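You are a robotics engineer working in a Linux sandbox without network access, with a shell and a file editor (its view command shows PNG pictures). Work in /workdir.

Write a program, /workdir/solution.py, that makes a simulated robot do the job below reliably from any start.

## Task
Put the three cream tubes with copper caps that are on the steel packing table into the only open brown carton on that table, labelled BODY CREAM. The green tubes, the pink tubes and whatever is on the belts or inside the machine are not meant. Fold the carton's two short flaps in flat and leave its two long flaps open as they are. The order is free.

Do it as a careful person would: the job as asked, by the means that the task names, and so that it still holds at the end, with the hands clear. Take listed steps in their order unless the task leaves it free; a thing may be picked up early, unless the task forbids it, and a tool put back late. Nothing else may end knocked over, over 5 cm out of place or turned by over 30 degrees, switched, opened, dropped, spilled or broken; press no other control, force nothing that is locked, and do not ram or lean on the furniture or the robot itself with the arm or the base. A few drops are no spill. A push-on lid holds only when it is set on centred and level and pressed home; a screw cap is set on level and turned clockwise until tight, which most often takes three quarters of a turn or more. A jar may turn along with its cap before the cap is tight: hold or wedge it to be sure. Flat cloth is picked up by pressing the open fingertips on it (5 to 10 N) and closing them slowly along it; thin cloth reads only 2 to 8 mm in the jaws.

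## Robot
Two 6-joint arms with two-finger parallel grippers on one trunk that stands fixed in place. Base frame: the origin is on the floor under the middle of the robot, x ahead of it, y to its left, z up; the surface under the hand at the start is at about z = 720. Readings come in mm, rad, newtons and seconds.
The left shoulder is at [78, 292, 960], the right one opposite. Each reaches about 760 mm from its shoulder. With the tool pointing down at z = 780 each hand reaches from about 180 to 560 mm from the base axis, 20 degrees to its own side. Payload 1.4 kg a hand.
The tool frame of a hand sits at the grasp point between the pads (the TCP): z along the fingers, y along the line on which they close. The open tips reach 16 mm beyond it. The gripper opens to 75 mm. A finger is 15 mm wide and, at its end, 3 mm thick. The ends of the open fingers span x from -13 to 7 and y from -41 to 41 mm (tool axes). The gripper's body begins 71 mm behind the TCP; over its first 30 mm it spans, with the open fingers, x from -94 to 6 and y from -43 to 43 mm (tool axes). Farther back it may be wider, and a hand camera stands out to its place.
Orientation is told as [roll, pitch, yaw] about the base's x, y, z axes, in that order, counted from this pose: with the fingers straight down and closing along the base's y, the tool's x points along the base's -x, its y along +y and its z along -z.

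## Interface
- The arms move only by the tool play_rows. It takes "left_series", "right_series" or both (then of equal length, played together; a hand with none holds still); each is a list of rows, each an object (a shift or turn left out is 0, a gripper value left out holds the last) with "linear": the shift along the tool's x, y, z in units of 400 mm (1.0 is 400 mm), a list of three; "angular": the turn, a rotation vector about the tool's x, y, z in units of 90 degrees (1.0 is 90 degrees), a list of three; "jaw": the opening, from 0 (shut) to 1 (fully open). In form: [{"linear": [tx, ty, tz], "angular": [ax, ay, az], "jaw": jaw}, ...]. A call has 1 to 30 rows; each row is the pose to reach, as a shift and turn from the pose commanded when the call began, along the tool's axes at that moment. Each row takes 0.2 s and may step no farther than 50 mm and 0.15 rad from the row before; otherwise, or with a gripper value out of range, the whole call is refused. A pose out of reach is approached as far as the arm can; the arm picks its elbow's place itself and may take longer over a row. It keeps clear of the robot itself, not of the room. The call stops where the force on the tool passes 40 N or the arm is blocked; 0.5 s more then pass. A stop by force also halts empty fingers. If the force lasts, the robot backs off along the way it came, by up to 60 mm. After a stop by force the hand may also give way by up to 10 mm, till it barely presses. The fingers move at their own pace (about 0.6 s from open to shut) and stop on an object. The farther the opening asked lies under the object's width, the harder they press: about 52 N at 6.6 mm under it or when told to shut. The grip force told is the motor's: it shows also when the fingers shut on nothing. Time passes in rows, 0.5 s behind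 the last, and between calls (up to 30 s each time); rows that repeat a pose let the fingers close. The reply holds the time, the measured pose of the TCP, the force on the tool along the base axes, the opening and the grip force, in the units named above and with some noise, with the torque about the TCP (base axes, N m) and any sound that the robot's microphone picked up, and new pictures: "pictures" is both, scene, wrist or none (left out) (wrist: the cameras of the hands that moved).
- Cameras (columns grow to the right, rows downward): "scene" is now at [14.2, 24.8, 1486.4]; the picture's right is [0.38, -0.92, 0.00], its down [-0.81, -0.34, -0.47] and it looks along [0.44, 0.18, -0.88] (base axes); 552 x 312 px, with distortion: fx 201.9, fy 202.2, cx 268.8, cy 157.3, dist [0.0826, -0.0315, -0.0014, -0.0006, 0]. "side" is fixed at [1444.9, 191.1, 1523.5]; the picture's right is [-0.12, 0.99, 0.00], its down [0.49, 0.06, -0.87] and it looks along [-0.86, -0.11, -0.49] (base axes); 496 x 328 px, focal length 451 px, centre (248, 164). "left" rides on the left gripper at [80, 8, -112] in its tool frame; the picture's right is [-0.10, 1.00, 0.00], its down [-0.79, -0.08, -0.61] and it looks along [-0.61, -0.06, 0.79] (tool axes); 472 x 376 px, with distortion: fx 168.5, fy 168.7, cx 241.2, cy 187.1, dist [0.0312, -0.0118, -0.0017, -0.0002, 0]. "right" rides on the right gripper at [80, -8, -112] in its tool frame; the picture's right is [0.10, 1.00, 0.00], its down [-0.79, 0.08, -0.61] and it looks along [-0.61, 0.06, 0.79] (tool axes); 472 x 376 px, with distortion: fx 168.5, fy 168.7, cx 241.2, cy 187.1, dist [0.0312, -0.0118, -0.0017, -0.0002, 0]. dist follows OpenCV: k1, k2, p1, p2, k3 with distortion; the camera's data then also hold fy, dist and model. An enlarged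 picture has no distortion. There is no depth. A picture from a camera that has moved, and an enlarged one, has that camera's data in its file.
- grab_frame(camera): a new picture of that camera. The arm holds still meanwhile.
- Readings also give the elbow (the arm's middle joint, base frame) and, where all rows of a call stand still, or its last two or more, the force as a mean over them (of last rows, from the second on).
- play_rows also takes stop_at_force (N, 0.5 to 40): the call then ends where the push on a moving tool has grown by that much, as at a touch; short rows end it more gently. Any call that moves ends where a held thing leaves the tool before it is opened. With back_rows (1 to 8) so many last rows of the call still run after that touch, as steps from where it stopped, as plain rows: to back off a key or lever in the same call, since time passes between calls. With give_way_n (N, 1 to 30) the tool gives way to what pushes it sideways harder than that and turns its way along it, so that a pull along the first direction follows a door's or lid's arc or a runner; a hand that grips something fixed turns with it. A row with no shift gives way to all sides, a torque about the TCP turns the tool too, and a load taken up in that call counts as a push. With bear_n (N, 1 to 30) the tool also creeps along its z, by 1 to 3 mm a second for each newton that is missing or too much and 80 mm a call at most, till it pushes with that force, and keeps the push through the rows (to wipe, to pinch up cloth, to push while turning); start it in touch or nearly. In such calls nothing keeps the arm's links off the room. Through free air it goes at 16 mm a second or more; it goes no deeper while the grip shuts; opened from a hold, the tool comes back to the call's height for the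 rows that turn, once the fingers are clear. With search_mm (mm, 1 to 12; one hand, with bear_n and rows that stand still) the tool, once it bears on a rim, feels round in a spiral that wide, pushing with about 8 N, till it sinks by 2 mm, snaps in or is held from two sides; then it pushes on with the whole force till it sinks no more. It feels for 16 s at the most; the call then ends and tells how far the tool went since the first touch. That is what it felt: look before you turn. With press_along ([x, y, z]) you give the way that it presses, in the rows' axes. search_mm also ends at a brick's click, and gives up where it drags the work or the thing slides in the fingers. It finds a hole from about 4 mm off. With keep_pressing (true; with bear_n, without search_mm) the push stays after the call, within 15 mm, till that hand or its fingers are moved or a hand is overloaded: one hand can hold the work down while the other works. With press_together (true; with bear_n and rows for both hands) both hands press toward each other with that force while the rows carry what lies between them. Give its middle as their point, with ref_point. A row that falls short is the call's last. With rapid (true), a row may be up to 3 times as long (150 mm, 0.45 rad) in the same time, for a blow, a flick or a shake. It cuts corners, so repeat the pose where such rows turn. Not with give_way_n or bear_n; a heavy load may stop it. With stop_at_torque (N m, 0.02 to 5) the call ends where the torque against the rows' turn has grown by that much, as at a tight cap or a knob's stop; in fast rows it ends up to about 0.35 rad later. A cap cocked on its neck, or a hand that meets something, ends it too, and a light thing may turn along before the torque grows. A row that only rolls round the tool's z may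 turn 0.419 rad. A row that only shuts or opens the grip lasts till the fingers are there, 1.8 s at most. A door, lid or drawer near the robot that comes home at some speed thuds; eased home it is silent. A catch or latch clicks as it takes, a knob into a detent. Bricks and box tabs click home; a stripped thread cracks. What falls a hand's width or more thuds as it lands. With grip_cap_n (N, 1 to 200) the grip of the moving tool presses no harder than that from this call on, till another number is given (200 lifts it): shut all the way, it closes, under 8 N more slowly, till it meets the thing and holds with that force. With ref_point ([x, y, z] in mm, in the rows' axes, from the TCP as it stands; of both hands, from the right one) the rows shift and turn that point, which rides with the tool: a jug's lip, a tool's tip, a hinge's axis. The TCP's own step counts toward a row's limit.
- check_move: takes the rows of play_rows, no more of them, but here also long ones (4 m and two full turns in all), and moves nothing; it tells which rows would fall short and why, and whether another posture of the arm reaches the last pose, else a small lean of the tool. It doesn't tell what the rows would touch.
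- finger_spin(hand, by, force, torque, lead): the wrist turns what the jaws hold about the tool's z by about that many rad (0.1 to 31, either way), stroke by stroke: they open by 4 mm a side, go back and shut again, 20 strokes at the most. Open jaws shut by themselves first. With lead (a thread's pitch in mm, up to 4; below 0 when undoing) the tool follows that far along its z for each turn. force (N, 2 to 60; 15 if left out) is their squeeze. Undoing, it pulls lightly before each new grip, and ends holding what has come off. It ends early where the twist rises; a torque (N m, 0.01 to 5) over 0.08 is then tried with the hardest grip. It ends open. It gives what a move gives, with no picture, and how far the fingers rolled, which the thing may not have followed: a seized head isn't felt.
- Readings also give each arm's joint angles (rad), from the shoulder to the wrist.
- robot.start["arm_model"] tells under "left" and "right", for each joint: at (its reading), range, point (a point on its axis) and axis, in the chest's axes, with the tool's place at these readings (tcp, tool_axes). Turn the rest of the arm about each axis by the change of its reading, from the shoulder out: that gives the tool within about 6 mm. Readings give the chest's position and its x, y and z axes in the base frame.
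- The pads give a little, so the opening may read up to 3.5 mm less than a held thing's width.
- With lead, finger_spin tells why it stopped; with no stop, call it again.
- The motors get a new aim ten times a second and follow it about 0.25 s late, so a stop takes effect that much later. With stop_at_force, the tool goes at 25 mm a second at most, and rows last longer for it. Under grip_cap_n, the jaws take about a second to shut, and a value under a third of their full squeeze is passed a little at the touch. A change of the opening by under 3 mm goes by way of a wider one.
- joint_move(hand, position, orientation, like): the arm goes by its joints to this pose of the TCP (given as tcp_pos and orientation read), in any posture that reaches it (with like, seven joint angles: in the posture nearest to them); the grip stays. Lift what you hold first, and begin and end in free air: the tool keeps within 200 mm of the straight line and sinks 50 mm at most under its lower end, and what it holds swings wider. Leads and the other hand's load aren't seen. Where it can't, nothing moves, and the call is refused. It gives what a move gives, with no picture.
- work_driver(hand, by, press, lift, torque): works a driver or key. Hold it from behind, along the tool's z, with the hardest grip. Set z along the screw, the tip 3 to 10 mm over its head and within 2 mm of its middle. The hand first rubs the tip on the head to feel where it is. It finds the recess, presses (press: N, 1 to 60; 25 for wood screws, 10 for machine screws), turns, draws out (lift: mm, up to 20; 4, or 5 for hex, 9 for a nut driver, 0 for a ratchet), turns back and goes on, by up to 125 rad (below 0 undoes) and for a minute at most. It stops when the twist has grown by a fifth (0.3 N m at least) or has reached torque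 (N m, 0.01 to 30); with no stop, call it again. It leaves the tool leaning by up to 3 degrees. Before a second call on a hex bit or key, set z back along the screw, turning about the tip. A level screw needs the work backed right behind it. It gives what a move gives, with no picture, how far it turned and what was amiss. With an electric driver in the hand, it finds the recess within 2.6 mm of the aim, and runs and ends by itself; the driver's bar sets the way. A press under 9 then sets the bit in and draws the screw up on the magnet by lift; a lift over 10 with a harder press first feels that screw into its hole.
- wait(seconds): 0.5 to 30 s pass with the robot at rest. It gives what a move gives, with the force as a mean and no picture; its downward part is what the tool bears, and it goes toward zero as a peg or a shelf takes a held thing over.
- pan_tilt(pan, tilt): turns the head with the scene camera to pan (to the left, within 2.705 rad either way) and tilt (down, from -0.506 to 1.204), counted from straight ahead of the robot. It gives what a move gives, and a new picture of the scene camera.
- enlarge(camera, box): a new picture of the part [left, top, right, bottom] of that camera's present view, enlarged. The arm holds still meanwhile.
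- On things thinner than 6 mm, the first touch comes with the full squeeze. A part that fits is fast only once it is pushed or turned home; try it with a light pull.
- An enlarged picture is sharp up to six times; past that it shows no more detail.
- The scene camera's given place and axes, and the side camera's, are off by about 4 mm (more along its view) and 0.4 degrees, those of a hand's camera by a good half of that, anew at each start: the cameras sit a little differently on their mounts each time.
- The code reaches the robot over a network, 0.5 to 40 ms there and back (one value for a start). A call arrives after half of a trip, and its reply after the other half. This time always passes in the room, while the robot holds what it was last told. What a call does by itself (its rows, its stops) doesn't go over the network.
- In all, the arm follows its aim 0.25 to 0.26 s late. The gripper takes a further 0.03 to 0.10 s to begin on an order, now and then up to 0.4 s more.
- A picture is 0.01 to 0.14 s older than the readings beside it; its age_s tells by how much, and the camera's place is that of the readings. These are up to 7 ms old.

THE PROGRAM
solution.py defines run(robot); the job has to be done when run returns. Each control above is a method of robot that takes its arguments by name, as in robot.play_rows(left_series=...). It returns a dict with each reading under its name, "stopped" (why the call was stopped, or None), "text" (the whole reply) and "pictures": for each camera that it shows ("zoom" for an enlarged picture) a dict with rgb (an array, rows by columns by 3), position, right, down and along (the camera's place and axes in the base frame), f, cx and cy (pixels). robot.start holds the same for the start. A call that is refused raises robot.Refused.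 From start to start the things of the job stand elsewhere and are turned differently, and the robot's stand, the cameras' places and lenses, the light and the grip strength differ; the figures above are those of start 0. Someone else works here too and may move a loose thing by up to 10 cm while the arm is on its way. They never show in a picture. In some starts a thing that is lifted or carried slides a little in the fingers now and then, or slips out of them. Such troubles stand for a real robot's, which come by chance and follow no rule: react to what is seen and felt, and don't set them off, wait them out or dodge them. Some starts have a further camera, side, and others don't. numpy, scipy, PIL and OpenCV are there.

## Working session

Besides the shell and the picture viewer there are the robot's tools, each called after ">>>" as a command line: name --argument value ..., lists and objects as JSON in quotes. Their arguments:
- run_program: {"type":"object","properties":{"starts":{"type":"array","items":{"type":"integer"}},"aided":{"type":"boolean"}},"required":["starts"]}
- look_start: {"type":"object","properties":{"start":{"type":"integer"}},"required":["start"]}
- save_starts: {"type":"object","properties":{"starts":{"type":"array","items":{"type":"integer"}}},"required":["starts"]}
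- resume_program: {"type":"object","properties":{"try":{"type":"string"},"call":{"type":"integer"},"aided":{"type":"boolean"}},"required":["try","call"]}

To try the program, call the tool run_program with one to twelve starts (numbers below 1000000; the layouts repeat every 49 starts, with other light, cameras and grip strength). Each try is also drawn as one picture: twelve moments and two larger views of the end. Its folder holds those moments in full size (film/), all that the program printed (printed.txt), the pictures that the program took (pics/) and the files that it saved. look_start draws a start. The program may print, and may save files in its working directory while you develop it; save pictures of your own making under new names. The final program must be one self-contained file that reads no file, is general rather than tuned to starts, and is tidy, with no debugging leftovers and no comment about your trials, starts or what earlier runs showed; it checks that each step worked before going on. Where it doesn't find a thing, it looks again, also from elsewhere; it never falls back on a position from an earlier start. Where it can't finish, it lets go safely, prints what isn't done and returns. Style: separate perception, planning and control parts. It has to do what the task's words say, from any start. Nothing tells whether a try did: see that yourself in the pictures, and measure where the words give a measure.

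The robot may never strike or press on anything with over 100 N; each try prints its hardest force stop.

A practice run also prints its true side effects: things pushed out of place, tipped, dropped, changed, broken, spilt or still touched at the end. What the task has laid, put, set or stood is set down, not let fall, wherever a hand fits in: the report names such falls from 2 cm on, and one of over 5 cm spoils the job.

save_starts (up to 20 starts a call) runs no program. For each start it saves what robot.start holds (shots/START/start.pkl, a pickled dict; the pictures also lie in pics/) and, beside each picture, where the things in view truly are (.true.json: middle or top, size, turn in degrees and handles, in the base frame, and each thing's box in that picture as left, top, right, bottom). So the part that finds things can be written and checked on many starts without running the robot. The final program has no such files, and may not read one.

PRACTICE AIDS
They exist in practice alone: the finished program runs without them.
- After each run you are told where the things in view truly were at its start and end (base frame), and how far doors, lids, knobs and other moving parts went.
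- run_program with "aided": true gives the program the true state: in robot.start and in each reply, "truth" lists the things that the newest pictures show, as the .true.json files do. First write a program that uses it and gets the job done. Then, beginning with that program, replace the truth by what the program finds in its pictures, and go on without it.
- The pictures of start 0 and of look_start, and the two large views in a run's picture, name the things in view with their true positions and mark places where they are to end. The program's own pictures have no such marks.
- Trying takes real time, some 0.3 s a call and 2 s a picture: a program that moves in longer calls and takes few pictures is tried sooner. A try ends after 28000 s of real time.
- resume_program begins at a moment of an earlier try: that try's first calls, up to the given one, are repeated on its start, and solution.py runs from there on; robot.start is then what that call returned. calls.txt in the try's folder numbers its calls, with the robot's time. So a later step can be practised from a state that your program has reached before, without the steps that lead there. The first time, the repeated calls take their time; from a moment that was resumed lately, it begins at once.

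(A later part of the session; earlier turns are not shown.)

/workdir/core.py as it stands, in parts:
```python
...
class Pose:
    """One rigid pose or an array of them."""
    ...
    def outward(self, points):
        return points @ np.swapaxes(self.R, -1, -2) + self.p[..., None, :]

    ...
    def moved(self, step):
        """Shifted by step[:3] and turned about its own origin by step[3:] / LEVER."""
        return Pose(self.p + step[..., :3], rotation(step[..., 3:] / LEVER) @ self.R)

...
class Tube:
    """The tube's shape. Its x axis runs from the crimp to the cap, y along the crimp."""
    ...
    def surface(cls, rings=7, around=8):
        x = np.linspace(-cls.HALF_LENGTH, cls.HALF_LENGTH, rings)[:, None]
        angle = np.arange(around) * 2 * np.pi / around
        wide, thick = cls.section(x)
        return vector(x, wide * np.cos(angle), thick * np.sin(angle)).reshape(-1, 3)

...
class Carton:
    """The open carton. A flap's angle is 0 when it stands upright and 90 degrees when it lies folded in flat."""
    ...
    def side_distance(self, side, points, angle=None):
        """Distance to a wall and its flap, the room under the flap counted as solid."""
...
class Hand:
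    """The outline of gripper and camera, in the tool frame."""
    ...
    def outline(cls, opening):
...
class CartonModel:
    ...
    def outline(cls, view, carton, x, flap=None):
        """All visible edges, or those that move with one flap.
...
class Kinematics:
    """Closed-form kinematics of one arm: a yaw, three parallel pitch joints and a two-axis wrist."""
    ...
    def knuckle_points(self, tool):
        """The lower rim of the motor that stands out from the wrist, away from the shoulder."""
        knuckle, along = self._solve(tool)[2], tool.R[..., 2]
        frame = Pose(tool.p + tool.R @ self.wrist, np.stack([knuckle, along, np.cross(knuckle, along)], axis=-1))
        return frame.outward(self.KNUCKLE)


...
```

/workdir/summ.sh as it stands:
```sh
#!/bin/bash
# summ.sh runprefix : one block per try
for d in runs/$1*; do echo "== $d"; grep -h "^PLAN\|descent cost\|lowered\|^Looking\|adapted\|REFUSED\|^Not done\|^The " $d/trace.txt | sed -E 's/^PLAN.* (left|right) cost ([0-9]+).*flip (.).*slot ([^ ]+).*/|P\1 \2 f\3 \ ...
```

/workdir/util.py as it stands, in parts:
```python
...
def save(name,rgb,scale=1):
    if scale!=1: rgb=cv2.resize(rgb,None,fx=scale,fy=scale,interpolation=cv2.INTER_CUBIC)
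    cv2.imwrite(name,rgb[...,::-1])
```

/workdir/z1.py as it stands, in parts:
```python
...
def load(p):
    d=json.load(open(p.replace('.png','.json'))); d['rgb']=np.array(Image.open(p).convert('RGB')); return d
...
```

>>> run_program --starts '[349,350,351,355,356,358,359,299]'

```text
start 349: the program ran to its end; ended at 348 s after 199 calls; force stops 0; side effects: none; picture: runs/034_start349/film.png
truly, at the start (base frame, mm): body cream tube middle [580.0, 304.0, 730.0], turned 0.0 degrees; cardboard carton middle [531.0, -6.0, 777.0], turned 7.0 degrees; body cream tube middle [520.0, -257.0, 730.0], turned 0.0 degrees; body cream tube middle [660.0, -256.0, 730.0], turned 0.0 degrees; left carton flap middle [419.0, -19.0, 859.0], turned to -35.0 degrees (shut 90.0, open 0.0); right carton flap middle [643.0, 7.0, 859.0], turned to -35.0 degrees (shut 90.0, open 0.0); front carton flap middle [541.0, -94.0, 862.0], turned to -35.0 degrees (shut 90.0, open 0.0); back carton flap middle [521.0, 82.0, 862.0], turned to -35.0 degrees (shut 90.0, open 0.0); tube cap middle [488.0, 627.0, 740.0], turned 178.0 degrees; foot balm tube middle [490.0, 706.0, 730.0], turned 178.0 degrees
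truly, at the end (base frame, mm): body cream tube middle [542.0, -37.0, 736.0], turned -83.0 degrees; cardboard carton middle [531.0, -6.0, 777.0], turned 7.0 degrees; body cream tube middle [541.0, 27.0, 736.0], turned -83.0 degrees; body cream tube middle [544.0, 1.0, 756.0], turned -79.0 degrees; left carton flap middle [471.0, -13.0, 832.0], turned to 89.7 degrees (shut 90.0, open 0.0); right carton flap middle [590.0, 1.0, 832.0], turned to 88.8 degrees (shut 90.0, open 0.0); tube cap middle [488.0, 627.0, 740.0], turned 178.0 degrees; lot card middle [485.0, -660.0, 721.0], turned -90.0 degrees; foot balm tube middle [490.0, 706.0, 730.0], turned 178.0 degrees
truly, parts that move: left carton flap turns from 90 (shut) to 0 (open) degrees: -35 at the start, -80.3 to 89.8 on the way, 89.7 at the end; right carton flap turns from 90 (shut) to 0 (open) degrees: -35 at the start, -35 to 88.8 on the way, 88.8 at the end; front carton flap turns from 90 (shut) to 0 (open) degrees: -35 at the start, -35 to -34.9 on the way, -34.9 at the end; back carton flap turns from 90 (shut) to 0 (open) degrees: -35 at the start, -60.5 to -35 on the way, -35.8 at the end; carton belt button slides from 0 (shut) to 4 (open) mm: -0 at the start, -0 to -0 on the way, -0 at the end; belt speed switch turns from -40 (shut) to 40 (open) degrees: -40 at the start, -40 to -40 on the way, -40 at the end; tray belt button slides from 0 (shut) to 4 (open) mm: -0 at the start, -0 to -0 on the way, -0 at the end; tube belt button slides from 0 (shut) to 4 (open) mm: -0 at the start, -0 to -0 on the way, -0 at the end
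Looking HOOK pushed
Done: three tubes packed, both short flaps folded in.

start 350: the program ran to its end; ended at 372 s after 188 calls; force stops 0; side effects: none; picture: runs/034_start350/film.png
truly, at the start (base frame, mm): body cream tube middle [480.0, 304.0, 730.0], turned 0.0 degrees; cardboard carton middle [538.0, 25.0, 777.0], turned 66.0 degrees; body cream tube middle [420.0, -257.0, 730.0], turned 0.0 degrees; body cream tube middle [560.0, -256.0, 730.0], turned 0.0 degrees; left carton flap middle [492.0, -78.0, 859.0], turned to -35.0 degrees (shut 90.0, open 0.0); right carton flap middle [584.0, 128.0, 859.0], turned to -35.0 degrees (shut 90.0, open 0.0); back carton flap middle [457.0, 61.0, 862.0], turned to -35.0 degrees (shut 90.0, open 0.0); tube cap middle [388.0, 627.0, 740.0], turned 178.0 degrees; tube cap middle [420.0, -336.0, 740.0], turned 0.0 degrees; front carton flap middle [619.0, -11.0, 862.0], turned to -35.0 degrees (shut 90.0, open 0.0); foot balm tube middle [390.0, 706.0, 730.0], turned 178.0 degrees; tube cap middle [560.0, -335.0, 740.0], turned 0.0 degrees; tube cap middle [480.0, 225.0, 740.0], turned 0.0 degrees; foot balm tube middle [460.0, 704.0, 730.0], turned -6.0 degrees
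truly, at the end (base frame, mm): body cream tube middle [575.0, 18.0, 736.0], turned -20.0 degrees; cardboard carton middle [541.0, 24.0, 777.0], turned 68.0 degrees; body cream tube middle [528.0, 31.0, 736.0], turned -13.0 degrees; body cream tube middle [545.0, 39.0, 755.0], turned -15.0 degrees; left carton flap middle [519.0, -32.0, 832.0], turned to 88.9 degrees (shut 90.0, open 0.0); right carton flap middle [563.0, 80.0, 832.0], turned to 89.3 degrees (shut 90.0, open 0.0); tube cap middle [388.0, 627.0, 740.0], turned 178.0 degrees; lot card middle [385.0, -660.0, 721.0], turned -90.0 degrees; foot balm tube middle [390.0, 706.0, 730.0], turned 178.0 degrees; foot balm tube middle [460.0, 704.0, 730.0], turned -6.0 degrees; rubber stamp middle [520.0, -630.0, 759.0], turned -85.0 degrees
truly, parts that move: left carton flap turns from 90 (shut) to 0 (open) degrees: -35 at the start, -79 to 88.9 on the way, 88.9 at the end; right carton flap turns from 90 (shut) to 0 (open) degrees: -35 at the start, -35 to 89.6 on the way, 89.3 at the end; back carton flap turns from 90 (shut) to 0 (open) degrees: -35 at the start, -61.5 to -35 on the way, -38.1 at the end; front carton flap turns from 90 (shut) to 0 (open) degrees: -35 at the start, -35 to -34.7 on the way, -34.7 at the end; carton belt button slides from 0 (shut) to 4 (open) mm: -0 at the start, -0 to -0 on the way, -0 at the end; tray belt button slides from 0 (shut) to 4 (open) mm: -0 at the start, -0 to -0 on the way, -0 at the end; belt speed switch turns from -40 (shut) to 40 (open) degrees: -40 at the start, -40 to -40 on the way, -40 at the end; tube belt button slides from 0 (shut) to 4 (open) mm: -0 at the start, -0 to -0 on the way, -0 at the end
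Looking HOOK pushed
Done: three tubes packed, both short flaps folded in.

start 351: the program ran to its end; ended at 360 s after 186 calls; force stops 0; side effects: none; picture: runs/034_start351/film.png
truly, at the start (base frame, mm): body cream tube middle [380.0, 304.0, 730.0], turned 0.0 degrees; cardboard carton middle [428.0, 108.0, 777.0], turned 167.0 degrees; body cream tube middle [320.0, -256.0, 730.0], turned 0.0 degrees; body cream tube middle [460.0, -256.0, 730.0], turned 0.0 degrees; left carton flap middle [538.0, 83.0, 859.0], turned to -35.0 degrees (shut 90.0, open 0.0); right carton flap middle [318.0, 133.0, 859.0], turned to -35.0 degrees (shut 90.0, open 0.0); front carton flap middle [447.0, 194.0, 862.0], turned to -35.0 degrees (shut 90.0, open 0.0); back carton flap middle [409.0, 21.0, 862.0], turned to -35.0 degrees (shut 90.0, open 0.0); tube cap middle [380.0, 225.0, 740.0], turned 0.0 degrees; tube cap middle [320.0, -336.0, 740.0], turned 0.0 degrees; tube cap middle [460.0, -335.0, 740.0], turned 0.0 degrees
truly, at the end (base frame, mm): body cream tube middle [422.0, 116.0, 746.0], turned 72.0 degrees; cardboard carton middle [429.0, 106.0, 777.0], turned 167.0 degrees; body cream tube middle [414.0, 74.0, 736.0], turned 76.0 degrees; body cream tube middle [434.0, 148.0, 736.0], turned 82.0 degrees; left carton flap middle [488.0, 93.0, 832.0], turned to 89.0 degrees (shut 90.0, open 0.0); right carton flap middle [371.0, 120.0, 831.0], turned to 90.1 degrees (shut 90.0, open 0.0); tube cap middle [288.0, 627.0, 740.0], turned 178.0 degrees; lot card middle [285.0, -660.0, 721.0], turned -90.0 degrees; foot balm tube middle [290.0, 706.0, 730.0], turned 178.0 degrees; rubber stamp middle [420.0, -630.0, 759.0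], turned -85.0 degrees; foot balm tube middle [360.0, 704.0, 730.0], turned -6.0 degrees; tube cap middle [488.0, 629.0, 755.0], turned 90.0 degrees; ink pad middle [410.0, -745.0, 728.0], turned -90.0 degrees; tube cap middle [368.0, 783.0, 740.0], turned -6.0 degrees; front carton flap middle [449.0, 193.0, 862.0], turned to -36.2 degrees (shut 90.0, open 0.0); carton belt button middle [580.0, -545.0, 791.0], slid to -0.0 (shut 0.0, open 4.0)
truly, parts that move: left carton flap turns from 90 (shut) to 0 (open) degrees: -35 at the start, -35 to 89 on the way, 89 at the end; right carton flap turns from 90 (shut) to 0 (open) degrees: -35 at the start, -35.3 to 90.3 on the way, 90.1 at the end; front carton flap turns from 90 (shut) to 0 (open) degrees: -35 at the start, -46.5 to -35 on the way, -36.2 at the end; back carton flap turns from 90 (shut) to 0 (open) degrees: -35 at the start, -35 to -34.9 on the way, -34.9 at the end; carton belt button slides from 0 (shut) to 4 (open) mm: -0 at the start, -0 to -0 on the way, -0 at the end; tray belt button slides from 0 (shut) to 4 (open) mm: -0 at the start, -0 to -0 on the way, -0 at the end; belt speed switch turns from -40 (shut) to 40 (open) degrees: -40 at the start, -40 to -40 on the way, -40 at the end; tube belt button slides from 0 (shut) to 4 (open) mm: -0 at the start, -0 to -0 on the way, -0 at the end
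Looking again: the tube slipped out of the right hand
Looking HOOK pushed
Done: three tubes packed, both short flaps folded in.

start 355: the program ran to its end; ended at 386 s after 201 calls; force stops 0; side effects: none; picture: runs/034_start355/film.png
truly, at the start (base frame, mm): body cream tube middle [430.0, 354.0, 730.0], turned 0.0 degrees; cardboard carton middle [409.0, 136.0, 777.0], turned -104.0 degrees; body cream tube middle [370.0, -206.0, 730.0], turned 0.0 degrees; body cream tube middle [510.0, -206.0, 730.0], turned 0.0 degrees; left carton flap middle [437.0, 245.0, 859.0], turned to -35.0 degrees (shut 90.0, open 0.0); right carton flap middle [381.0, 27.0, 859.0], turned to -35.0 degrees (shut 90.0, open 0.0); tube cap middle [370.0, -286.0, 740.0], turned 0.0 degrees; front carton flap middle [323.0, 158.0, 862.0], turned to -35.0 degrees (shut 90.0, open 0.0); tube cap middle [510.0, -285.0, 740.0], turned 0.0 degrees; back carton flap middle [495.0, 114.0, 862.0], turned to -35.0 degrees (shut 90.0, open 0.0); tube cap middle [430.0, 275.0, 740.0], turned 0.0 degrees; carton belt button middle [630.0, -495.0, 791.0], slid to -0.0 (shut 0.0, open 4.0); rubber stamp middle [470.0, -580.0, 759.0], turned -85.0 degrees; lot card middle [335.0, -610.0, 721.0], turned -90.0 degrees; tray belt button middle [630.0, -555.0, 791.0], slid to -0.0 (shut 0.0, open 4.0); belt speed switch middle [711.0, -525.0, 800.0], turned to -40.0 degrees (shut -40.0, open 40.0)
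truly, at the end (base frame, mm): body cream tube middle [438.0, 121.0, 736.0], turned 165.0 degrees; cardboard carton middle [409.0, 136.0, 777.0], turned -104.0 degrees; body cream tube middle [395.0, 149.0, 736.0], turned -9.0 degrees; body cream tube middle [408.0, 137.0, 760.0], turned -179.0 degrees; left carton flap middle [424.0, 194.0, 832.0], turned to 89.9 degrees (shut 90.0, open 0.0); right carton flap middle [394.0, 78.0, 831.0], turned to 90.0 degrees (shut 90.0, open 0.0); lot card middle [335.0, -610.0, 721.0], turned -90.0 degrees; tube cap middle [337.0, 677.0, 740.0], turned 178.0 degrees; rubber stamp middle [470.0, -580.0, 759.0], turned -85.0 degrees; foot balm tube middle [340.0, 756.0, 730.0], turned 178.0 degrees; front carton flap middle [323.0, 158.0, 862.0], turned to -34.8 degrees (shut 90.0, open 0.0); ink pad middle [460.0, -695.0, 728.0], turned -90.0 degrees; foot balm tube middle [409.0, 754.0, 730.0], turned -6.0 degrees
truly, parts that move: left carton flap turns from 90 (shut) to 0 (open) degrees: -35 at the start, -79.2 to 90.1 on the way, 89.9 at the end; right carton flap turns from 90 (shut) to 0 (open) degrees: -35 at the start, -77.9 to 90 on the way, 90 at the end; front carton flap turns from 90 (shut) to 0 (open) degrees: -35 at the start, -35 to -34.8 on the way, -34.8 at the end; back carton flap turns from 90 (shut) to 0 (open) degrees: -35 at the start, -43.8 to -34.9 on the way, -43.7 at the end; carton belt button slides from 0 (shut) to 4 (open) mm: -0 at the start, -0 to -0 on the way, -0 at the end; tray belt button slides from 0 (shut) to 4 (open) mm: -0 at the start, -0 to -0 on the way, -0 at the end; belt speed switch turns from -40 (shut) to 40 (open) degrees: -40 at the start, -40 to -40 on the way, -40 at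 the end; tube belt button slides from 0 (shut) to 4 (open) mm: -0 at the start, -0 to -0 on the way, -0 at the end
Looking HOOK pushed
Done: three tubes packed, both short flaps folded in.

start 356: the program ran to its end; ended at 592 s after 288 calls; force stops 0; side effects: none; picture: runs/034_start356/film.png
truly, at the start (base frame, mm): body cream tube middle [430.0, 404.0, 730.0], turned 0.0 degrees; cardboard carton middle [401.0, 175.0, 777.0], turned 85.0 degrees; body cream tube middle [370.0, -156.0, 730.0], turned 0.0 degrees; body cream tube middle [510.0, -156.0, 730.0], turned 0.0 degrees; left carton flap middle [392.0, 63.0, 859.0], turned to -35.0 degrees (shut 90.0, open 0.0); right carton flap middle [410.0, 287.0, 859.0], turned to -35.0 degrees (shut 90.0, open 0.0); tube cap middle [370.0, -236.0, 740.0], turned 0.0 degrees; back carton flap middle [313.0, 182.0, 862.0], turned to -35.0 degrees (shut 90.0, open 0.0); tube cap middle [510.0, -235.0, 740.0], turned 0.0 degrees; front carton flap middle [489.0, 168.0, 862.0], turned to -35.0 degrees (shut 90.0, open 0.0); rubber stamp middle [470.0, -530.0, 759.0], turned -85.0 degrees; carton belt button middle [630.0, -445.0, 791.0], slid to -0.0 (shut 0.0, open 4.0); lot card middle [335.0, -560.0, 721.0], turned -90.0 degrees; tube cap middle [430.0, 325.0, 740.0], turned 0.0 degrees; tray belt button middle [630.0, -505.0, 791.0], slid to -0.0 (shut 0.0, open 4.0); tube belt button middle [630.0, -565.0, 791.0], slid to -0.0 (shut 0.0, open 4.0)
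truly, at the end (base frame, mm): body cream tube middle [439.0, 165.0, 736.0], turned 174.0 degrees; cardboard carton middle [401.0, 175.0, 777.0], turned 85.0 degrees; body cream tube middle [378.0, 187.0, 736.0], turned -7.0 degrees; body cream tube middle [417.0, 175.0, 756.0], turned -7.0 degrees; left carton flap middle [396.0, 115.0, 832.0], turned to 89.2 degrees (shut 90.0, open 0.0); right carton flap middle [406.0, 235.0, 831.0], turned to 90.1 degrees (shut 90.0, open 0.0); lot card middle [335.0, -560.0, 721.0], turned -90.0 degrees; tube cap middle [337.0, 727.0, 740.0], turned 178.0 degrees; rubber stamp middle [470.0, -530.0, 759.0], turned -85.0 degrees; back carton flap middle [312.0, 182.0, 862.0], turned to -37.2 degrees (shut 90.0, open 0.0); ink pad middle [460.0, -645.0, 728.0], turned -90.0 degrees; foot balm tube middle [340.0, 806.0, 730.0], turned 178.0 degrees
truly, parts that move: left carton flap turns from 90 (shut) to 0 (open) degrees: -35 at the start, -77.9 to 89.3 on the way, 89.2 at the end; right carton flap turns from 90 (shut) to 0 (open) degrees: -35 at the start, -73.7 to 90.4 on the way, 90.1 at the end; back carton flap turns from 90 (shut) to 0 (open) degrees: -35 at the start, -45.7 to -34.9 on the way, -37.2 at the end; front carton flap turns from 90 (shut) to 0 (open) degrees: -35 at the start, -53.4 to -34.9 on the way, -39.7 at the end; carton belt button slides from 0 (shut) to 4 (open) mm: -0 at the start, -0 to -0 on the way, -0 at the end; tray belt button slides from 0 (shut) to 4 (open) mm: -0 at the start, -0 to -0 on the way, -0 at the end; tube belt button slides from 0 (shut) to 4 (open) mm: -0 at the start, -0 to -0 on the way, -0 at the end; belt speed switch turns from -40 (shut) to 40 (open) degrees: -40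 at the start, -40 to -40 on the way, -40 at the end
Looking again: the tube slipped out of the left hand
Looking again: the tube has shifted in the fingers
Looking again: the tube has shifted in the fingers
Looking HOOK pushed
Done: three tubes packed, both short flaps folded in.

start 358: the program ran to its end; ended at 356 s after 196 calls; force stops 0; side effects: none; picture: runs/034_start358/film.png
truly, at the start (base frame, mm): body cream tube middle [430.0, 404.0, 730.0], turned 0.0 degrees; cardboard carton middle [496.0, 160.0, 777.0], turned 29.0 degrees; body cream tube middle [370.0, -156.0, 730.0], turned 0.0 degrees; body cream tube middle [510.0, -156.0, 730.0], turned 0.0 degrees; left carton flap middle [398.0, 105.0, 859.0], turned to -35.0 degrees (shut 90.0, open 0.0); right carton flap middle [594.0, 215.0, 859.0], turned to -35.0 degrees (shut 90.0, open 0.0); tube cap middle [370.0, -236.0, 740.0], turned 0.0 degrees; tube cap middle [510.0, -235.0, 740.0], turned 0.0 degrees; back carton flap middle [453.0, 237.0, 862.0], turned to -35.0 degrees (shut 90.0, open 0.0); rubber stamp middle [470.0, -530.0, 759.0], turned -85.0 degrees; carton belt button middle [630.0, -445.0, 791.0], slid to -0.0 (shut 0.0, open 4.0); lot card middle [335.0, -560.0, 721.0], turned -90.0 degrees; front carton flap middle [539.0, 83.0, 862.0], turned to -35.0 degrees (shut 90.0, open 0.0); tray belt button middle [630.0, -505.0, 791.0], slid to -0.0 (shut 0.0, open 4.0); tube cap middle [430.0, 325.0, 740.0], turned 0.0 degrees; tube belt button middle [630.0, -565.0, 791.0], slid to -0.0 (shut 0.0, open 4.0)
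truly, at the end (base frame, mm): body cream tube middle [522.0, 128.0, 736.0], turned -62.0 degrees; cardboard carton middle [497.0, 160.0, 777.0], turned 28.0 degrees; body cream tube middle [483.0, 175.0, 736.0], turned 119.0 degrees; body cream tube middle [495.0, 163.0, 759.0], turned -68.0 degrees; left carton flap middle [444.0, 131.0, 832.0], turned to 89.7 degrees (shut 90.0, open 0.0); right carton flap middle [550.0, 188.0, 833.0], turned to 87.7 degrees (shut 90.0, open 0.0); lot card middle [335.0, -560.0, 721.0], turned -90.0 degrees; tube cap middle [337.0, 727.0, 740.0], turned 178.0 degrees; rubber stamp middle [470.0, -530.0, 759.0], turned -85.0 degrees; ink pad middle [460.0, -645.0, 728.0], turned -90.0 degrees; back carton flap middle [455.0, 238.0, 862.0], turned to -34.9 degrees (shut 90.0, open 0.0); foot balm tube middle [340.0, 806.0, 730.0], turned 178.0 degrees
truly, parts that move: left carton flap turns from 90 (shut) to 0 (open) degrees: -35 at the start, -75.9 to 89.9 on the way, 89.7 at the end; right carton flap turns from 90 (shut) to 0 (open) degrees: -35 at the start, -35 to 87.7 on the way, 87.7 at the end; back carton flap turns from 90 (shut) to 0 (open) degrees: -35 at the start, -35 to -34.9 on the way, -34.9 at the end; carton belt button slides from 0 (shut) to 4 (open) mm: -0 at the start, -0 to -0 on the way, -0 at the end; front carton flap turns from 90 (shut) to 0 (open) degrees: -35 at the start, -59.6 to -34.2 on the way, -34.2 at the end; tray belt button slides from 0 (shut) to 4 (open) mm: -0 at the start, -0 to -0 on the way, -0 at the end; tube belt button slides from 0 (shut) to 4 (open) mm: -0 at the start, -0 to -0 on the way, -0 at the end; belt speed switch turns from -40 (shut) to 40 (open) degrees: -40 at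 the start, -40 to -40 on the way, -40 at the end
Looking HOOK pushed
Done: three tubes packed, both short flaps folded in.

start 359: the program ran to its end; ended at 386 s after 194 calls; force stops 0; side effects: none; picture: runs/034_start359/film.png
truly, at the start (base frame, mm): body cream tube middle [430.0, 304.0, 730.0], turned 0.0 degrees; cardboard carton middle [529.0, 83.0, 777.0], turned 88.0 degrees; body cream tube middle [370.0, -257.0, 730.0], turned 0.0 degrees; body cream tube middle [510.0, -256.0, 730.0], turned 0.0 degrees; left carton flap middle [524.0, -30.0, 859.0], turned to -35.0 degrees (shut 90.0, open 0.0); right carton flap middle [534.0, 196.0, 859.0], turned to -35.0 degrees (shut 90.0, open 0.0); back carton flap middle [440.0, 86.0, 862.0], turned to -35.0 degrees (shut 90.0, open 0.0); tube cap middle [430.0, 225.0, 740.0], turned 0.0 degrees; front carton flap middle [618.0, 79.0, 862.0], turned to -35.0 degrees (shut 90.0, open 0.0); tube cap middle [370.0, -336.0, 740.0], turned 0.0 degrees
truly, at the end (base frame, mm): body cream tube middle [574.0, 88.0, 736.0], turned 1.0 degrees; cardboard carton middle [529.0, 82.0, 777.0], turned 88.0 degrees; body cream tube middle [525.0, 93.0, 736.0], turned 8.0 degrees; body cream tube middle [539.0, 99.0, 757.0], turned -5.0 degrees; left carton flap middle [527.0, 22.0, 830.0], turned to 92.2 degrees (shut 90.0, open 0.0); right carton flap middle [531.0, 142.0, 831.0], turned to 91.5 degrees (shut 90.0, open 0.0); tube cap middle [338.0, 627.0, 740.0], turned 178.0 degrees; lot card middle [335.0, -660.0, 721.0], turned -90.0 degrees; foot balm tube middle [340.0, 706.0, 730.0], turned 178.0 degrees; rubber stamp middle [470.0, -630.0, 759.0], turned -85.0 degrees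; foot balm tube middle [410.0, 704.0, 730.0], turned -6.0 degrees; ink pad middle [460.0, -745.0, 728.0], turned -90.0 degrees; tube cap middle [418.0, 783.0, 740.0], turned -6.0 degrees; tube cap middle [538.0, 629.0, 755.0], turned 90.0 degrees
truly, parts that move: left carton flap turns from 90 (shut) to 0 (open) degrees: -35 at the start, -81.5 to 92.2 on the way, 92.2 at the end; right carton flap turns from 90 (shut) to 0 (open) degrees: -35 at the start, -35 to 91.7 on the way, 91.5 at the end; back carton flap turns from 90 (shut) to 0 (open) degrees: -35 at the start, -35 to -34.9 on the way, -34.9 at the end; front carton flap turns from 90 (shut) to 0 (open) degrees: -35 at the start, -48.1 to -35 on the way, -48 at the end; front folder spindle knob turns from 0 (shut) to 180 (open) degrees: 0 at the start, 0 to 0 on the way, 0 at the end; front carton flap turns from 90 (shut) to 0 (open) degrees: -35 at the start, -35 to -35 on the way, -35 at the end; front carton flap turns from 90 (shut) to 0 (open) degrees: -8 at the start, -8 to -8 on the way, -8 at the end; carton belt button slides from 0 (shut) to 4 (open) mm: -0 at the start, -0 to -0 on the way, -0 at the end
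Looking again: the tube slipped out of the right hand
Looking HOOK pushed
Done: three tubes packed, both short flaps folded in.

start 299: the program ran to its end; ended at 300 s after 151 calls; force stops 0; side effects: none; picture: runs/034_start299/film.png
truly, at the start (base frame, mm): body cream tube middle [480.0, 354.0, 730.0], turned 0.0 degrees; cardboard carton middle [524.0, 27.0, 777.0], turned -84.0 degrees; body cream tube middle [420.0, -207.0, 730.0], turned 0.0 degrees; body cream tube middle [560.0, -206.0, 730.0], turned 0.0 degrees; left carton flap middle [512.0, 139.0, 859.0], turned to -35.0 degrees (shut 90.0, open 0.0); right carton flap middle [536.0, -85.0, 859.0], turned to -35.0 degrees (shut 90.0, open 0.0); front carton flap middle [436.0, 17.0, 862.0], turned to -35.0 degrees (shut 90.0, open 0.0); tube cap middle [420.0, -286.0, 740.0], turned 0.0 degrees; back carton flap middle [612.0, 37.0, 862.0], turned to -35.0 degrees (shut 90.0, open 0.0); tube cap middle [480.0, 275.0, 740.0], turned 0.0 degrees
truly, at the end (base frame, mm): body cream tube middle [478.0, 35.0, 736.0], turned -177.0 degrees; cardboard carton middle [523.0, 28.0, 777.0], turned -83.0 degrees; body cream tube middle [572.0, 30.0, 746.0], turned -174.0 degrees; body cream tube middle [538.0, 22.0, 736.0], turned -168.0 degrees; left carton flap middle [516.0, 88.0, 832.0], turned to 89.5 degrees (shut 90.0, open 0.0); right carton flap middle [530.0, -31.0, 832.0], turned to 89.8 degrees (shut 90.0, open 0.0); lot card middle [385.0, -610.0, 721.0], turned -90.0 degrees; tube cap middle [388.0, 677.0, 740.0], turned 178.0 degrees; foot balm tube middle [390.0, 756.0, 730.0], turned 178.0 degrees; rubber stamp middle [520.0, -580.0, 759.0], turned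 -85.0 degrees; ink pad middle [510.0, -695.0, 728.0], turned -90.0 degrees
truly, parts that move: left carton flap turns from 90 (shut) to 0 (open) degrees: -35 at the start, -35 to 89.6 on the way, 89.5 at the end; right carton flap turns from 90 (shut) to 0 (open) degrees: -35 at the start, -35 to 89.8 on the way, 89.8 at the end; front carton flap turns from 90 (shut) to 0 (open) degrees: -35 at the start, -35 to -34.9 on the way, -34.9 at the end; back carton flap turns from 90 (shut) to 0 (open) degrees: -35 at the start, -48.8 to -35 on the way, -48.7 at the end; carton belt button slides from 0 (shut) to 4 (open) mm: -0 at the start, -0 to -0 on the way, -0 at the end; tray belt button slides from 0 (shut) to 4 (open) mm: -0 at the start, -0 to -0 on the way, -0 at the end; belt speed switch turns from -40 (shut) to 40 (open) degrees: -40 at the start, -40 to -40 on the way, -40 at the end; front folder spindle knob turns from 0 (shut) to 180 (open) degrees: 0 at the start, 0 to 0 on the way, 0 at the end
Looking HOOK pushed
Done: three tubes packed, both short flaps folded in.
```

```bash
cd /workdir && ./summ.sh 034; for s in 359 299; do echo == $s; sed -n '/HOOK/,$p' runs/034_start$s/trace.txt | grep "HOOK\|^SURVEY\|^SWING\|^Looking" | cut -c1-110; done; echo; grep -v "^      " runs/034_start356/trace.txt | cut -c1-170 | sed -n '1,/HOOK/p' | tail -90
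```

```text
== runs/034_start299
|Pright 10 fF 34/0/1 d10 d9 d9 z740.6 |Pleft 38 fF -34/0/0 |Pleft 32 fF -34/0/0 |Pleft 38 fF -34/0/0 d34 d38 d36 z779.4 |Pright 6 fF 34/33/1 d4 d4 d4 z775.6 |S5 Looking HOOK pushed 2 -50 [-35.5 -36.6 -47.7 -35.3] |S3 |S3 
== runs/034_start349
|Pleft 89 fF 34/0/1 |Pleft 89 fF 34/0/1 |Pleft 7 fF -34/0/1 |S0 |Pright 13 fF 34/0/1 d14 d11 d10 z744.3 |Pleft 11 fF -34/0/1 d6 d8 d8 z740.9 |Pright 18 fF 0/27/1 d6 d5 d4 z771.1 |S1 Looking HOOK pushed 2 -62 [-32.7 -79.5 -59.7 -36.6] |S8 |S11 |S153 
== runs/034_start350
|Pleft 25 fT -34/0/1 d10 d12 d12 z745.9 |Pright 179 fF 34/0/1 |Pright 178 fF 34/0/1 |Pright 48 fF 34/0/1 |S0 |Pright 50 fF 34/0/1 |Pright 51 fF 34/0/1 d33 d36 d36 z756.1 |Pright 11 fF 0/34/1 d9 d9 d9 z772. |S0 Looking HOOK pushed 2 -62 [-36.1 -79.  -63.2 -37.6] |S3 |S8 |S12 
== runs/034_start351
|Pright 8 fF 34/0/0 d7 d7 d7 z741.2 |Pright 28 fF -34/0/0 d27 Looking again: the tube slipped out of the right hand |Pright 32 fF -34/0/0 |Pright 27 fF -34/0/0 |Pleft 27 fF -34/0/1 d30 d29 d28 z758.3 |Pleft 26 fT 34/36/0 d13 d14 d14 z758.9 |S0 Looking HOOK pushed 2 -50 [-35.4 -35.8 -48.1 -35.9] |S3 |S5 |S14 
== runs/034_start355
|Pleft 85 fT -34/0/1 |Pleft 6 fF -34/0/0 |Pright 15 fF -34/0/1 |S0 |Pleft 7 fF -34/0/0 d6 d6 d6 z742.2 |Pleft 84 fT 34/0/1 |Pright 34 fF 34/0/1 |S0 |Pright 35 fF 34/0/1 d25 d24 d24 z746.5 |Pright 16 fT 0/30/0 d5 d5 d5 z776.4 |S0 Looking HOOK pushed 3 -50 [-75.2 -78.8 -35.8 -48. ] |S8 |S11 
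== runs/034_start356
|Pleft 26 fT -34/0/0 Looking again: the tube slipped out of the left hand |Pleft 30 fT -34/0/0 |Pleft 5 fF -34/0/0 |Pleft 23 fT -34/0/0 |S0 |Pleft 5 fF -34/0/0 d5 d6 d6 z741.5 |Pleft 36 fT 34/0/1 |Pleft 31 fT 34/0/0 d22 d23 d23 z749.5 |Pright 76 fF -34/21/1 |Pright 30 fT 0/29/0 |S0 |Pright 17 fF -34/21/1 d11 Looking again: the tube has shifted in the fingers d560 d37 d565 d590 d37 d9 Looking again: the tube has shifted in the fingers z740. |Pright 17 fF -34/21/1 d11 d14 d39 z770.2 |S0 Looking HOOK pushed 2 -50 [-75.3 -78.4 -47.6 -54.6] |S7 |S8 |S11 |S27 
== runs/034_start358
|Pleft 31 fT 34/0/0 |Pleft 24 fT -34/0/0 |Pleft 4 fF -34/0/1 |S0 |Pleft 4 fF -34/0/1 d2 d2 d2 z742.4 |Pleft 26 fT 34/0/0 d15 d13 d12 z746.5 |Pright 18 fF 0/20/1 d36 d6 d6 z776. |S1 Looking HOOK pushed 3 -62 [-33.8 -75.9 -35.8 -59.6] |S10 |S11 |S12 
== runs/034_start359
|Pleft 34 fT 34/0/0 |Pleft 6 fF 34/0/0 |Pleft 7 fF 34/0/1 |S1 |Pleft 6 fF 34/0/0 d6 d6 d6 z749.7 |Pright 93 fF -34/0/0 |Pright 96 fF -34/0/0 d85 d75 d87 z756.1 |Pright 242 fF -34/0/0 |Pright 242 fF -34/0/0 Looking again: the tube slipped out of the right hand |Pright 239 fF -34/0/0 |Pright 239 fF -34/0/0 d223 d226 d236 z766.2 |S5 Looking HOOK pushed 2 -50 [-81.5 -36.2 -47.8 -38.2] |S2 |S13 
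== 359
Looking HOOK pushed 2 -50 [-81.5 -36.2 -47.8 -38.2]
SURVEY carton [533.4  78.2] -92.3 flaps [-81.6 -36.5 -37.9 -38.5] loose [] packed [(28, 0, 0), (4, 28, 0), (8,
SWINGPLAN side 0 to 92 right cost 14 (2.3s)
SWINGPLAN side 1 to 92 left cost 3 
SWINGPLAN side 1 to 92 left cost 3 (1.0s)
SURVEY carton [532.8  78.5] -92.4 flaps [-81.5  91.9 -38.9 -36. ] loose [] packed [(28, 0, 0), (4, 28, 0), (8,
SWINGPLAN side 0 to 92 right cost 14 (1.2s)
SWINGPLAN side 0 to 92 right cost 14 (1.2s)
SURVEY carton [531.6  77.9] -92.4 flaps [ 90.9  91.9 -39.7 -35.4] loose [] packed [(28, 0, 0), (4, 28, 0), (8,
== 299
Looking HOOK pushed 2 -50 [-35.5 -36.6 -47.7 -35.3]
SURVEY carton [520.   27.1] -82.8 flaps [-35.6 -36.5 -38.5 -35.5] loose [] packed [(18, 0, 1), (-2, 19, 0), (3
SWINGPLAN side 0 to 92 right cost 3 (1.3s)
SWINGPLAN side 1 to 92 left cost 3 (1.2s)
SWINGPLAN side 1 to 92 left cost 3 (1.0s)
SURVEY carton [519.1  27.6] -82.9 flaps [-35.9  89.7 -39.9 -35.3] loose [] packed [(18, 0, 1), (-2, 19, 0), (3
SWINGPLAN side 0 to 92 right cost 3 (1.6s)
SWINGPLAN side 0 to 92 right cost 3 (1.4s)
SURVEY carton [517.8  27.1] -82.9 flaps [ 90.1  89.7 -41.  -35.1] loose [] packed [(18, 0, 1), (-2, 19, 0), (3

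   #22 carton [405.9 171.5] 85.2 flaps [-74.4 -36.6 -36.  -36.9] +-[2.1 0.9] bias [0.  0.  1.6 0.  0.  0. ] sup 0.92/153 
   #22 tube [ 373.9 -166. ] -90.3 bias [0. 0. 0. 0. 0. 0.] sup 0.91/67 
   #22 tube [ 514.8 -166.6] -90.3 bias [0. 0. 0. 0. 0. 0.] sup 0.89/67 
SURVEY carton [405.9 171.5] 85.2 flaps [-74.4 -36.6 -36.  -36.9] loose [[374.0, -166.0], [515.0, -167.0]] packed [(-27, 0, 0)] (2.1s)
PLAN flaps [-74.4 -36.6] left cost 36 tube [ 373.9 -166. ] flip True place -2 pitch -17 tilt 4 slot 34/0/1 (11.0s)
PLAN flaps [-74.4 -80. ] left cost 31 tube [ 373.9 -166. ] flip True place -1 pitch -17 tilt 4 slot 34/0/0 (12.9s)
   #23 tube [ 373.9 -166. ] -90.4 bias [ 0.3  0.5 -8.4 -3.1  0.4  5.2] sup 0.93/65 
   #24 tube [ 373.6 -166. ] -90.4 bias [ 1.4  0.8 -9.6 -3.4 -0.1  5.6] sup 0.89/64 
   #25 held d=[-0.9 -0.5 -0.2  0.3  0.2  0.6] tip [ -1.9   2.5 -11.7] sup 0.87/53 
   descent cost 22 rest [ 1.7 16.4 27.9] 
   #26 held d=[ 0.  -0.2 -0.3  0.1  0.4  0. ] tip [ -1.8   2.7 -12. ] sup 0.81/50 
   #26 carton [405.9 171.5] 85.2 flaps [-74.4 -36.9 -36.4 -36.2] +-[8.  7.8] bias [ 4.  -5.2 -1.9 -3.8  2.5  5.8] sup 0.91/62 
   descent cost 23 rest [ 1.7 16.2 28.1] 
   #27 held d=[ 0.3  0.2 -0.1 -0.2 -0.1 -0.2] tip [ -1.5   2.5 -12.1] sup 0.79/48 
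   #27 carton [405.9 171.5] 85.2 flaps [-74.5 -36.9 -36.2 -36.2] +-[1.7 1.7] bias [ 3.8 -3.8 -1.9 -3.8  1.1  6.3] sup 0.87/50 
   descent cost 23 rest [ 1.8 15.9 28.1] 
   lowered: tube at [389.5 175.9 749.5] 
   #28 carton [406.  171.5] 85.2 flaps [-74.4 -36.9 -36.5 -36.2] +-[1.7 1.7] bias [ 3.2 -5.7 -1.5 -4.2  1.2  6.1] sup 0.87/95 
   filling 0.55 
   #30 carton [406.1 171.5] 85.2 flaps [-74.9 -36.7 -36.  -36.4] +-[2.  0.9] bias [0.  0.  1.5 0.  0.  0. ] sup 0.92/153 
   #30 tube [ 514.9 -166.5] -90.3 bias [0. 0. 0. 0. 0. 0.] sup 0.89/67 
SURVEY carton [406.1 171.5] 85.2 flaps [-74.9 -36.7 -36.  -36.4] loose [[515.0, -167.0]] packed [(-27, 0, 0), (17, 9, 1)] (3.2s)
PLAN flaps [-74.9 -36.7] right cost 76 tube [ 514.9 -166.5] flip False place 44 pitch 29 tilt 6 slot -34/21/1 (14.6s)
PLAN flaps [-74.9 -80. ] right cost 30 tube [ 514.9 -166.5] flip True place 1 pitch -15 tilt -1 slot 0/29/0 (12.0s)
SWINGPLAN side 1 to -80 left cost 0 
   #31 carton [406.1 171.5] 85.2 flaps [-74.9 -36.5 -35.9 -36.4] +-[1.7 1.8] bias [ 4.2 -4.3 -2.6 -3.   1.3  6.5] sup 0.88/97 
   adapted cost 0 
   #32 carton [406.1 171.5] 85.2 flaps [-74.9 -36.  -35.9 -36.4] +-[1.7 2. ] bias [ 4.2 -3.5 -3.7 -3.2  1.7  6.7] sup 0.89/83 
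   #33 carton [406.1 171.5] 85.2 flaps [-74.9 -57.8 -36.  -36.4] +-[1.7 3.2] bias [ 4.5 -3.4 -4.1 -3.3  2.5  6.4] sup 0.93/70 
   #34 carton [406.1 171.5] 85.2 flaps [-74.9 -68.8 -36.  -36.3] +-[1.7 3.3] bias [ 4.6 -3.1 -4.7 -2.4  2.6  6.6] sup 0.91/65 
   #35 carton [406.1 171.5] 85.2 flaps [-74.9 -73.6 -36.  -36.3] +-[1.7 3.1] bias [ 4.7 -3.4 -4.8 -2.6  2.4  6.6] sup 0.92/54 
   #36 carton [406.1 171.5] 85.2 flaps [-74.9 -76.2 -36.  -36.3] +-[1.7 2.9] bias [ 4.7 -3.3 -4.9 -2.9  2.5  6.6] sup 0.91/53 
   #37 carton [406.1 171.5] 85.2 flaps [-74.9 -78.2 -36.  -36.3] +-[1.7 2.8] bias [ 4.8 -3.5 -4.6 -3.   2.5  6.6] sup 0.91/53 
   #39 carton [405.8 171.4] 85.1 flaps [-75.2 -79.  -36.  -36.4] +-[2.  1.9] bias [0.  0.  1.1 0.  0.  0. ] sup 0.91/153 
   #39 tube [ 514.9 -166.6] -90.3 bias [0. 0. 0. 0. 0. 0.] sup 0.89/67 
   #39 tube [357.6  53.7] -0.9 bias [0. 0. 0. 0. 0. 0.] sup 0.45/39 
SURVEY carton [405.8 171.4] 85.1 flaps [-75.2 -79.  -36.  -36.4] loose [[515.0, -167.0]] packed [(-27, 0, 0), (17, 9, 1)] (2.3s)
PLAN flaps [-75.2 -79. ] right cost 17 tube [ 514.9 -166.6] flip False place 43 pitch 24 tilt 2 slot -34/21/1 (6.9s)
   #40 tube [ 514.8 -166.6] -90.3 bias [ 1.5 -2.6 -2.4 -2.5  0.2  2.1] sup 0.94/69 
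   #41 tube [ 514.6 -166.6] -90.4 bias [ 2.6 -2.6 -2.1 -2.7 -0.3  2. ] sup 0.89/65 
   #42 held d=[-2.1 -0.   0.2 -0.4  5.3 -0.1] tip [ 40.1   0.2 -15.1] sup 0.79/25 
   descent cost 11 rest [ -0.6 -21.3  46.8] 
   #43 held d=[-6.9  0.6 -0.1 -0.7 -0.1  0.3] tip [ 45.6   1.1 -19. ] sup 0.43/25 
Looking again: the tube has shifted in the fingers
   #45 carton [405.2 170.8] 85.0 flaps [-75.9 -78.4 -36.  -40.4] +-[2.  1.9] bias [ 0.   0.  -0.3  0.   0.   0. ] sup 0.86/153 
   #45 tube [357.6  53.4] -0.9 bias [0. 0. 0. 0. 0. 0.] sup 0.45/38 
SURVEY carton [405.2 170.8] 85.0 flaps [-75.9 -78.4 -36.  -40.4] loose [] packed [(-27, 0, 0), (17, 9, 1)] (2.3s)
   #46 held d=[-8.6 -0.7  2.  -3.5  5.2 -1.5] tip [ 47.4  -0.2 -18.6] sup 0.68/21 
   descent cost 560 rest [-26.7   1.   91.4] (1.2s)
   descent cost 37 rest [  3.7 -23.   53.2] 
   descent cost 565 rest [-27.4   0.   85. ] (1.2s)
   descent cost 590 rest [-27.4   0.2  85.2] 
   descent cost 37 rest [  3.7 -23.   53.2] 
   #47 held d=[ -1.4   1.9  -0.2  -1.4 -10.2   0.5] tip [ 49.9   1.8 -19.7] sup 0.74/37 
   #47 carton [405.2 170.8] 85.0 flaps [-75.9 -77.  -36.9 -47.5] +-[8.  1.9] bias [ 6.7 -7.7 -3.1 -6.5 -1.8  1.4] sup 0.93/82 
   descent cost 9 rest [  2.4 -23.7  46.8] 
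   #48 held d=[-0.2  0.2 -0.   0.1 -0.1  0.1] tip [ 50.    2.  -19.9] sup 0.31/34 
Looking again: the tube has shifted in the fingers
   #50 carton [405.4 170.9] 85.0 flaps [-75.6 -78.  -35.9 -49.2] +-[2.  1.8] bias [0.  0.  0.5 0.  0.  0. ] sup 0.90/153 
   #50 tube [357.6  53.4] -0.8 bias [0. 0. 0. 0. 0. 0.] sup 0.45/39 
SURVEY carton [405.4 170.9] 85.0 flaps [-75.6 -78.  -35.9 -49.2] loose [] packed [(-27, 0, 0), (17, 9, 1)] (2.0s)
   #51 held d=[-1.  -0.4  0.2 -0.5  0.8 -0.2] tip [ 50.7   1.5 -20. ] sup 0.46/29 
   lowered: tube at [ 518.9 -163.9  740. ] 
   #53 carton [405.5 171.1] 85.0 flaps [-75.4 -78.5 -35.9 -50.6] +-[2.  1.8] bias [0.  0.  0.7 0.  0.  0. ] sup 0.91/153 
   #53 tube [ 523.7 -172.3] -92.4 bias [0. 0. 0. 0. 0. 0.] sup 0.89/67 
   #53 tube [357.6  53.7] -0.8 bias [0. 0. 0. 0. 0. 0.] sup 0.45/39 
SURVEY carton [405.5 171.1] 85.0 flaps [-75.4 -78.5 -35.9 -50.6] loose [[524.0, -172.0]] packed [(-27, 0, 0), (17, 9, 1)] (2.3s)
PLAN flaps [-75.4 -78.5] right cost 17 tube [ 523.7 -172.3] flip False place 43 pitch 24 tilt 2 slot -34/21/1 (10.7s)
   #54 tube [ 523.7 -172.3] -92.4 bias [ 2.6 -2.9 -1.6 -2.5  0.4  2.6] sup 0.96/69 
   #55 tube [ 523.5 -172.4] -92.5 bias [ 3.7 -2.6 -1.2 -2.9  0.   2.6] sup 0.91/65 
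   #56 held d=[-2.  -0.2 -0.1  0.1  2.7 -0.1] tip [ 39.4   0.2 -12.8] sup 0.92/28 
   descent cost 11 rest [ -1.  -20.4  45.9] 
   #57 held d=[ 2.7 -0.1  0.9 -0.2  1.  -0.4] tip [ 37.5   0.1 -10.5] sup 0.58/32 
   #57 carton [405.5 171.1] 85.0 flaps [-75.4 -76.9 -36.5 -52.7] +-[8.  3.7] bias [ 8.  -7.6 -5.7 -6.3 -1.3  1.2] sup 0.90/92 
   descent cost 14 rest [ -1.5 -19.7  46.4] 
   #58 held d=[-4.8 -0.1  0.6  1.2  2.7  0.6] tip [ 41.5  -0.1 -12.7] sup 0.80/30 
   #58 carton [405.5 171.1] 85.0 flaps [-75.1 -77.1 -36.6 -52.5] +-[1.5 1.2] bias [ 9.8 -8.5 -8.6 -7.1 -1.2  0.8] sup 0.78/68 
   descent cost 39 rest [ -1.6 -19.8  48.5] 
   lowered: tube at [430.9 174.7 770.2] 
   #59 carton [405.5 171.1] 85.0 flaps [-75.1 -76.9 -36.  -54.9] +-[1.4 1.7] bias [ 9.3 -6.  -5.2 -5.7 -0.8  1.2] sup 0.88/119 
   filling 0.74 
   #61 carton [405.4 171.2] 85.1 flaps [-75.3 -78.4 -35.9 -54.6] +-[2.  1.8] bias [0.  0.  0.6 0.  0.  0. ] sup 0.89/153 
   #61 tube [357.6  53.4] -0.8 bias [0. 0. 0. 0. 0. 0.] sup 0.45/39 
SURVEY carton [405.4 171.2] 85.1 flaps [-75.3 -78.4 -35.9 -54.6] loose [] packed [(-27, 0, 0), (17, 9, 1), (-25, 21, 1)] (2.3s)
SWINGPLAN side 2 to -50 left cost 0 
   #62 carton [405.4 171.2] 85.1 flaps [-75.3 -78.1 -36.5 -54.3] +-[1.7 1.4] bias [ 1.  -4.9 -2.2 -3.8  1.8  6.8] sup 0.87/106 
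   adapted cost 0 
   #63 carton [405.5 171.2] 85.1 flaps [-75.3 -77.9 -36.9 -54.4] +-[1.7 1.3] bias [ 0.4 -4.8 -2.1 -3.8  1.7  6.6] sup 0.88/95 
   #64 carton [405.5 171.2] 85.1 flaps [-75.3 -77.8 -47.6 -54.5] +-[1.7 1.3] bias [-0.1 -4.  -2.4 -3.5  1.7  6.8] sup 0.87/82 
Looking HOOK pushed 2 -50 [-75.3 -78.4 -47.6 -54.6]
```

```bash
cd /workdir && sed -n '/#42 held/,/#45 carton/p' runs/034_start356/trace.txt | cut -c1-200; cat > z2.py <<'E'
import pickle,sys,numpy as np,core as S
from PIL import Image
np.set_printoptions(precision=1,suppress=True,linewidth=200)
LOG,MOVES=pickle.load(open('runs/034_start356/log.pkl','rb'))
st=pickle.load(open(sorted(__import__('glob').glob('shots/*/start.pkl'))[0],'rb'))
kin=S.Kinematics(st['arm_model']['right'],np.array(st['chest position']))
carton=S.Carton(405.5,171.1,np.radians(85),np.radians([-75,-78,-35,-35]))
bias=np.array([8,-7.6,-5.7,-6.3,-1.3,1.2]); hold=S.Pose(*LOG[43]['hold'])
t0=[m for m in MOVES if m[0]=='right']
for side,cmds,rep in t0:
    if len(cmds)<15 or not 40>rep['right_opening']>28: continue
    print('t',rep['clock'],len(cmds))
    for p,R in cmds:
        tool=S.Pose(p,R).moved(bias)
        parts=dict(hand=tool.outward(S.Hand.outline(36.)),kn=kin.knuckle_points(tool),tube=(tool@hold).outward(S.Tube.surface()))
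        d={k:np.array([carton.side_distance(s,v).min() for s in range(4)]) for k,v in parts.items()}
        if min(v.min() for v in d.values())<45: print('  ',tool.p,d)
    print('  end',rep['right_tcp_pos'],cmds[-1][0])
    break
W,H=472,376
m=Image.new('RGB',(W*3,H*2))
for i,n in enumerate([42,43,47,48,57,58]): m.paste(Image.fromarray(np.asarray(LOG[n]['pic']['rgb'],np.uint8)),(i%3*W,i//3*H))
m.save('v/m356.png')
E
python3 z2.py
```

```text
   #42 held d=[-2.1 -0.   0.2 -0.4  5.3 -0.1] tip [ 40.1   0.2 -15.1] sup 0.79/25 
   descent cost 11 rest [ -0.6 -21.3  46.8] 
      travel right t=320.1 p=[422.7 119.5 934.8] lag=[0.  4.5 1.6] o=38.8  
   #43 held d=[-6.9  0.6 -0.1 -0.7 -0.1  0.3] tip [ 45.6   1.1 -19. ] sup 0.43/25 
Looking again: the tube has shifted in the fingers
      travel right t=327.2 p=[ 205.4 -523.7 1015.8] lag=[-2.8  1.1  2.1] o=38.8  
   #45 carton [405.2 170.8] 85.0 flaps [-75.9 -78.4 -36.  -40.4] +-[2.  1.9] bias [ 0.   0.  -0.3  0.   0.   0. ] sup 0.86/153 
t 320.1 19
   [520.9 -91.1 955.6] {'hand': array([273. ,  92.5, 210.9, 122.1]), 'kn': array([354.5, 266.4, 365.5, 221.8]), 'tube': array([214.4,  81.1, 194.5,  32.6])}
   [517.6 -59.9 956.1] {'hand': array([258.9,  89.6, 206.3, 103.2]), 'kn': array([348.6, 269.1, 358.1, 224.4]), 'tube': array([183.7,  85.8, 191.6,  33.7])}
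   [509.2 -37.2 954.2] {'hand': array([244.6,  87.6, 196.7,  83. ]), 'kn': array([342.1, 268.4, 347.4, 223.7]), 'tube': array([161.5,  87. , 183. ,  33.3])}
   [500.7 -14.5 952.3] {'hand': array([234.9,  85.7, 187.1,  67.8]), 'kn': array([335.7, 267.6, 336.6, 223. ]), 'tube': array([139.4,  88. , 174.4,  33.3])}
   [492.3   8.2 950.3] {'hand': array([215.3,  83.7, 177.5,  51.2]), 'kn': array([329.2, 267.2, 325.7, 222.2]), 'tube': array([119.1,  88.3, 165.9,  33.5])}
   [483.9  30.9 948.4] {'hand': array([202.2,  85.3, 167.9,  41.3]), 'kn': array([322.8, 270.9, 314.7, 221.4]), 'tube': array([112.9,  87.6, 157.3,  33.9])}
   [468.   56.6 947.6] {'hand': array([179.4,  89.6, 152.7,  40.5]), 'kn': array([317.1, 276.3, 298.1, 221.9]), 'tube': array([108. ,  91.4, 143.7,  36.3])}
   [452.1  82.3 946.8] {'hand': array([160.3,  94. , 137.4,  48.1]), 'kn': array([311.4, 281.6, 281.3, 222.3]), 'tube': array([103.1,  95. , 130.1,  43.4])}
  end [420.1, 122.1, 936.9] [420.1 126.6 938.5]
```

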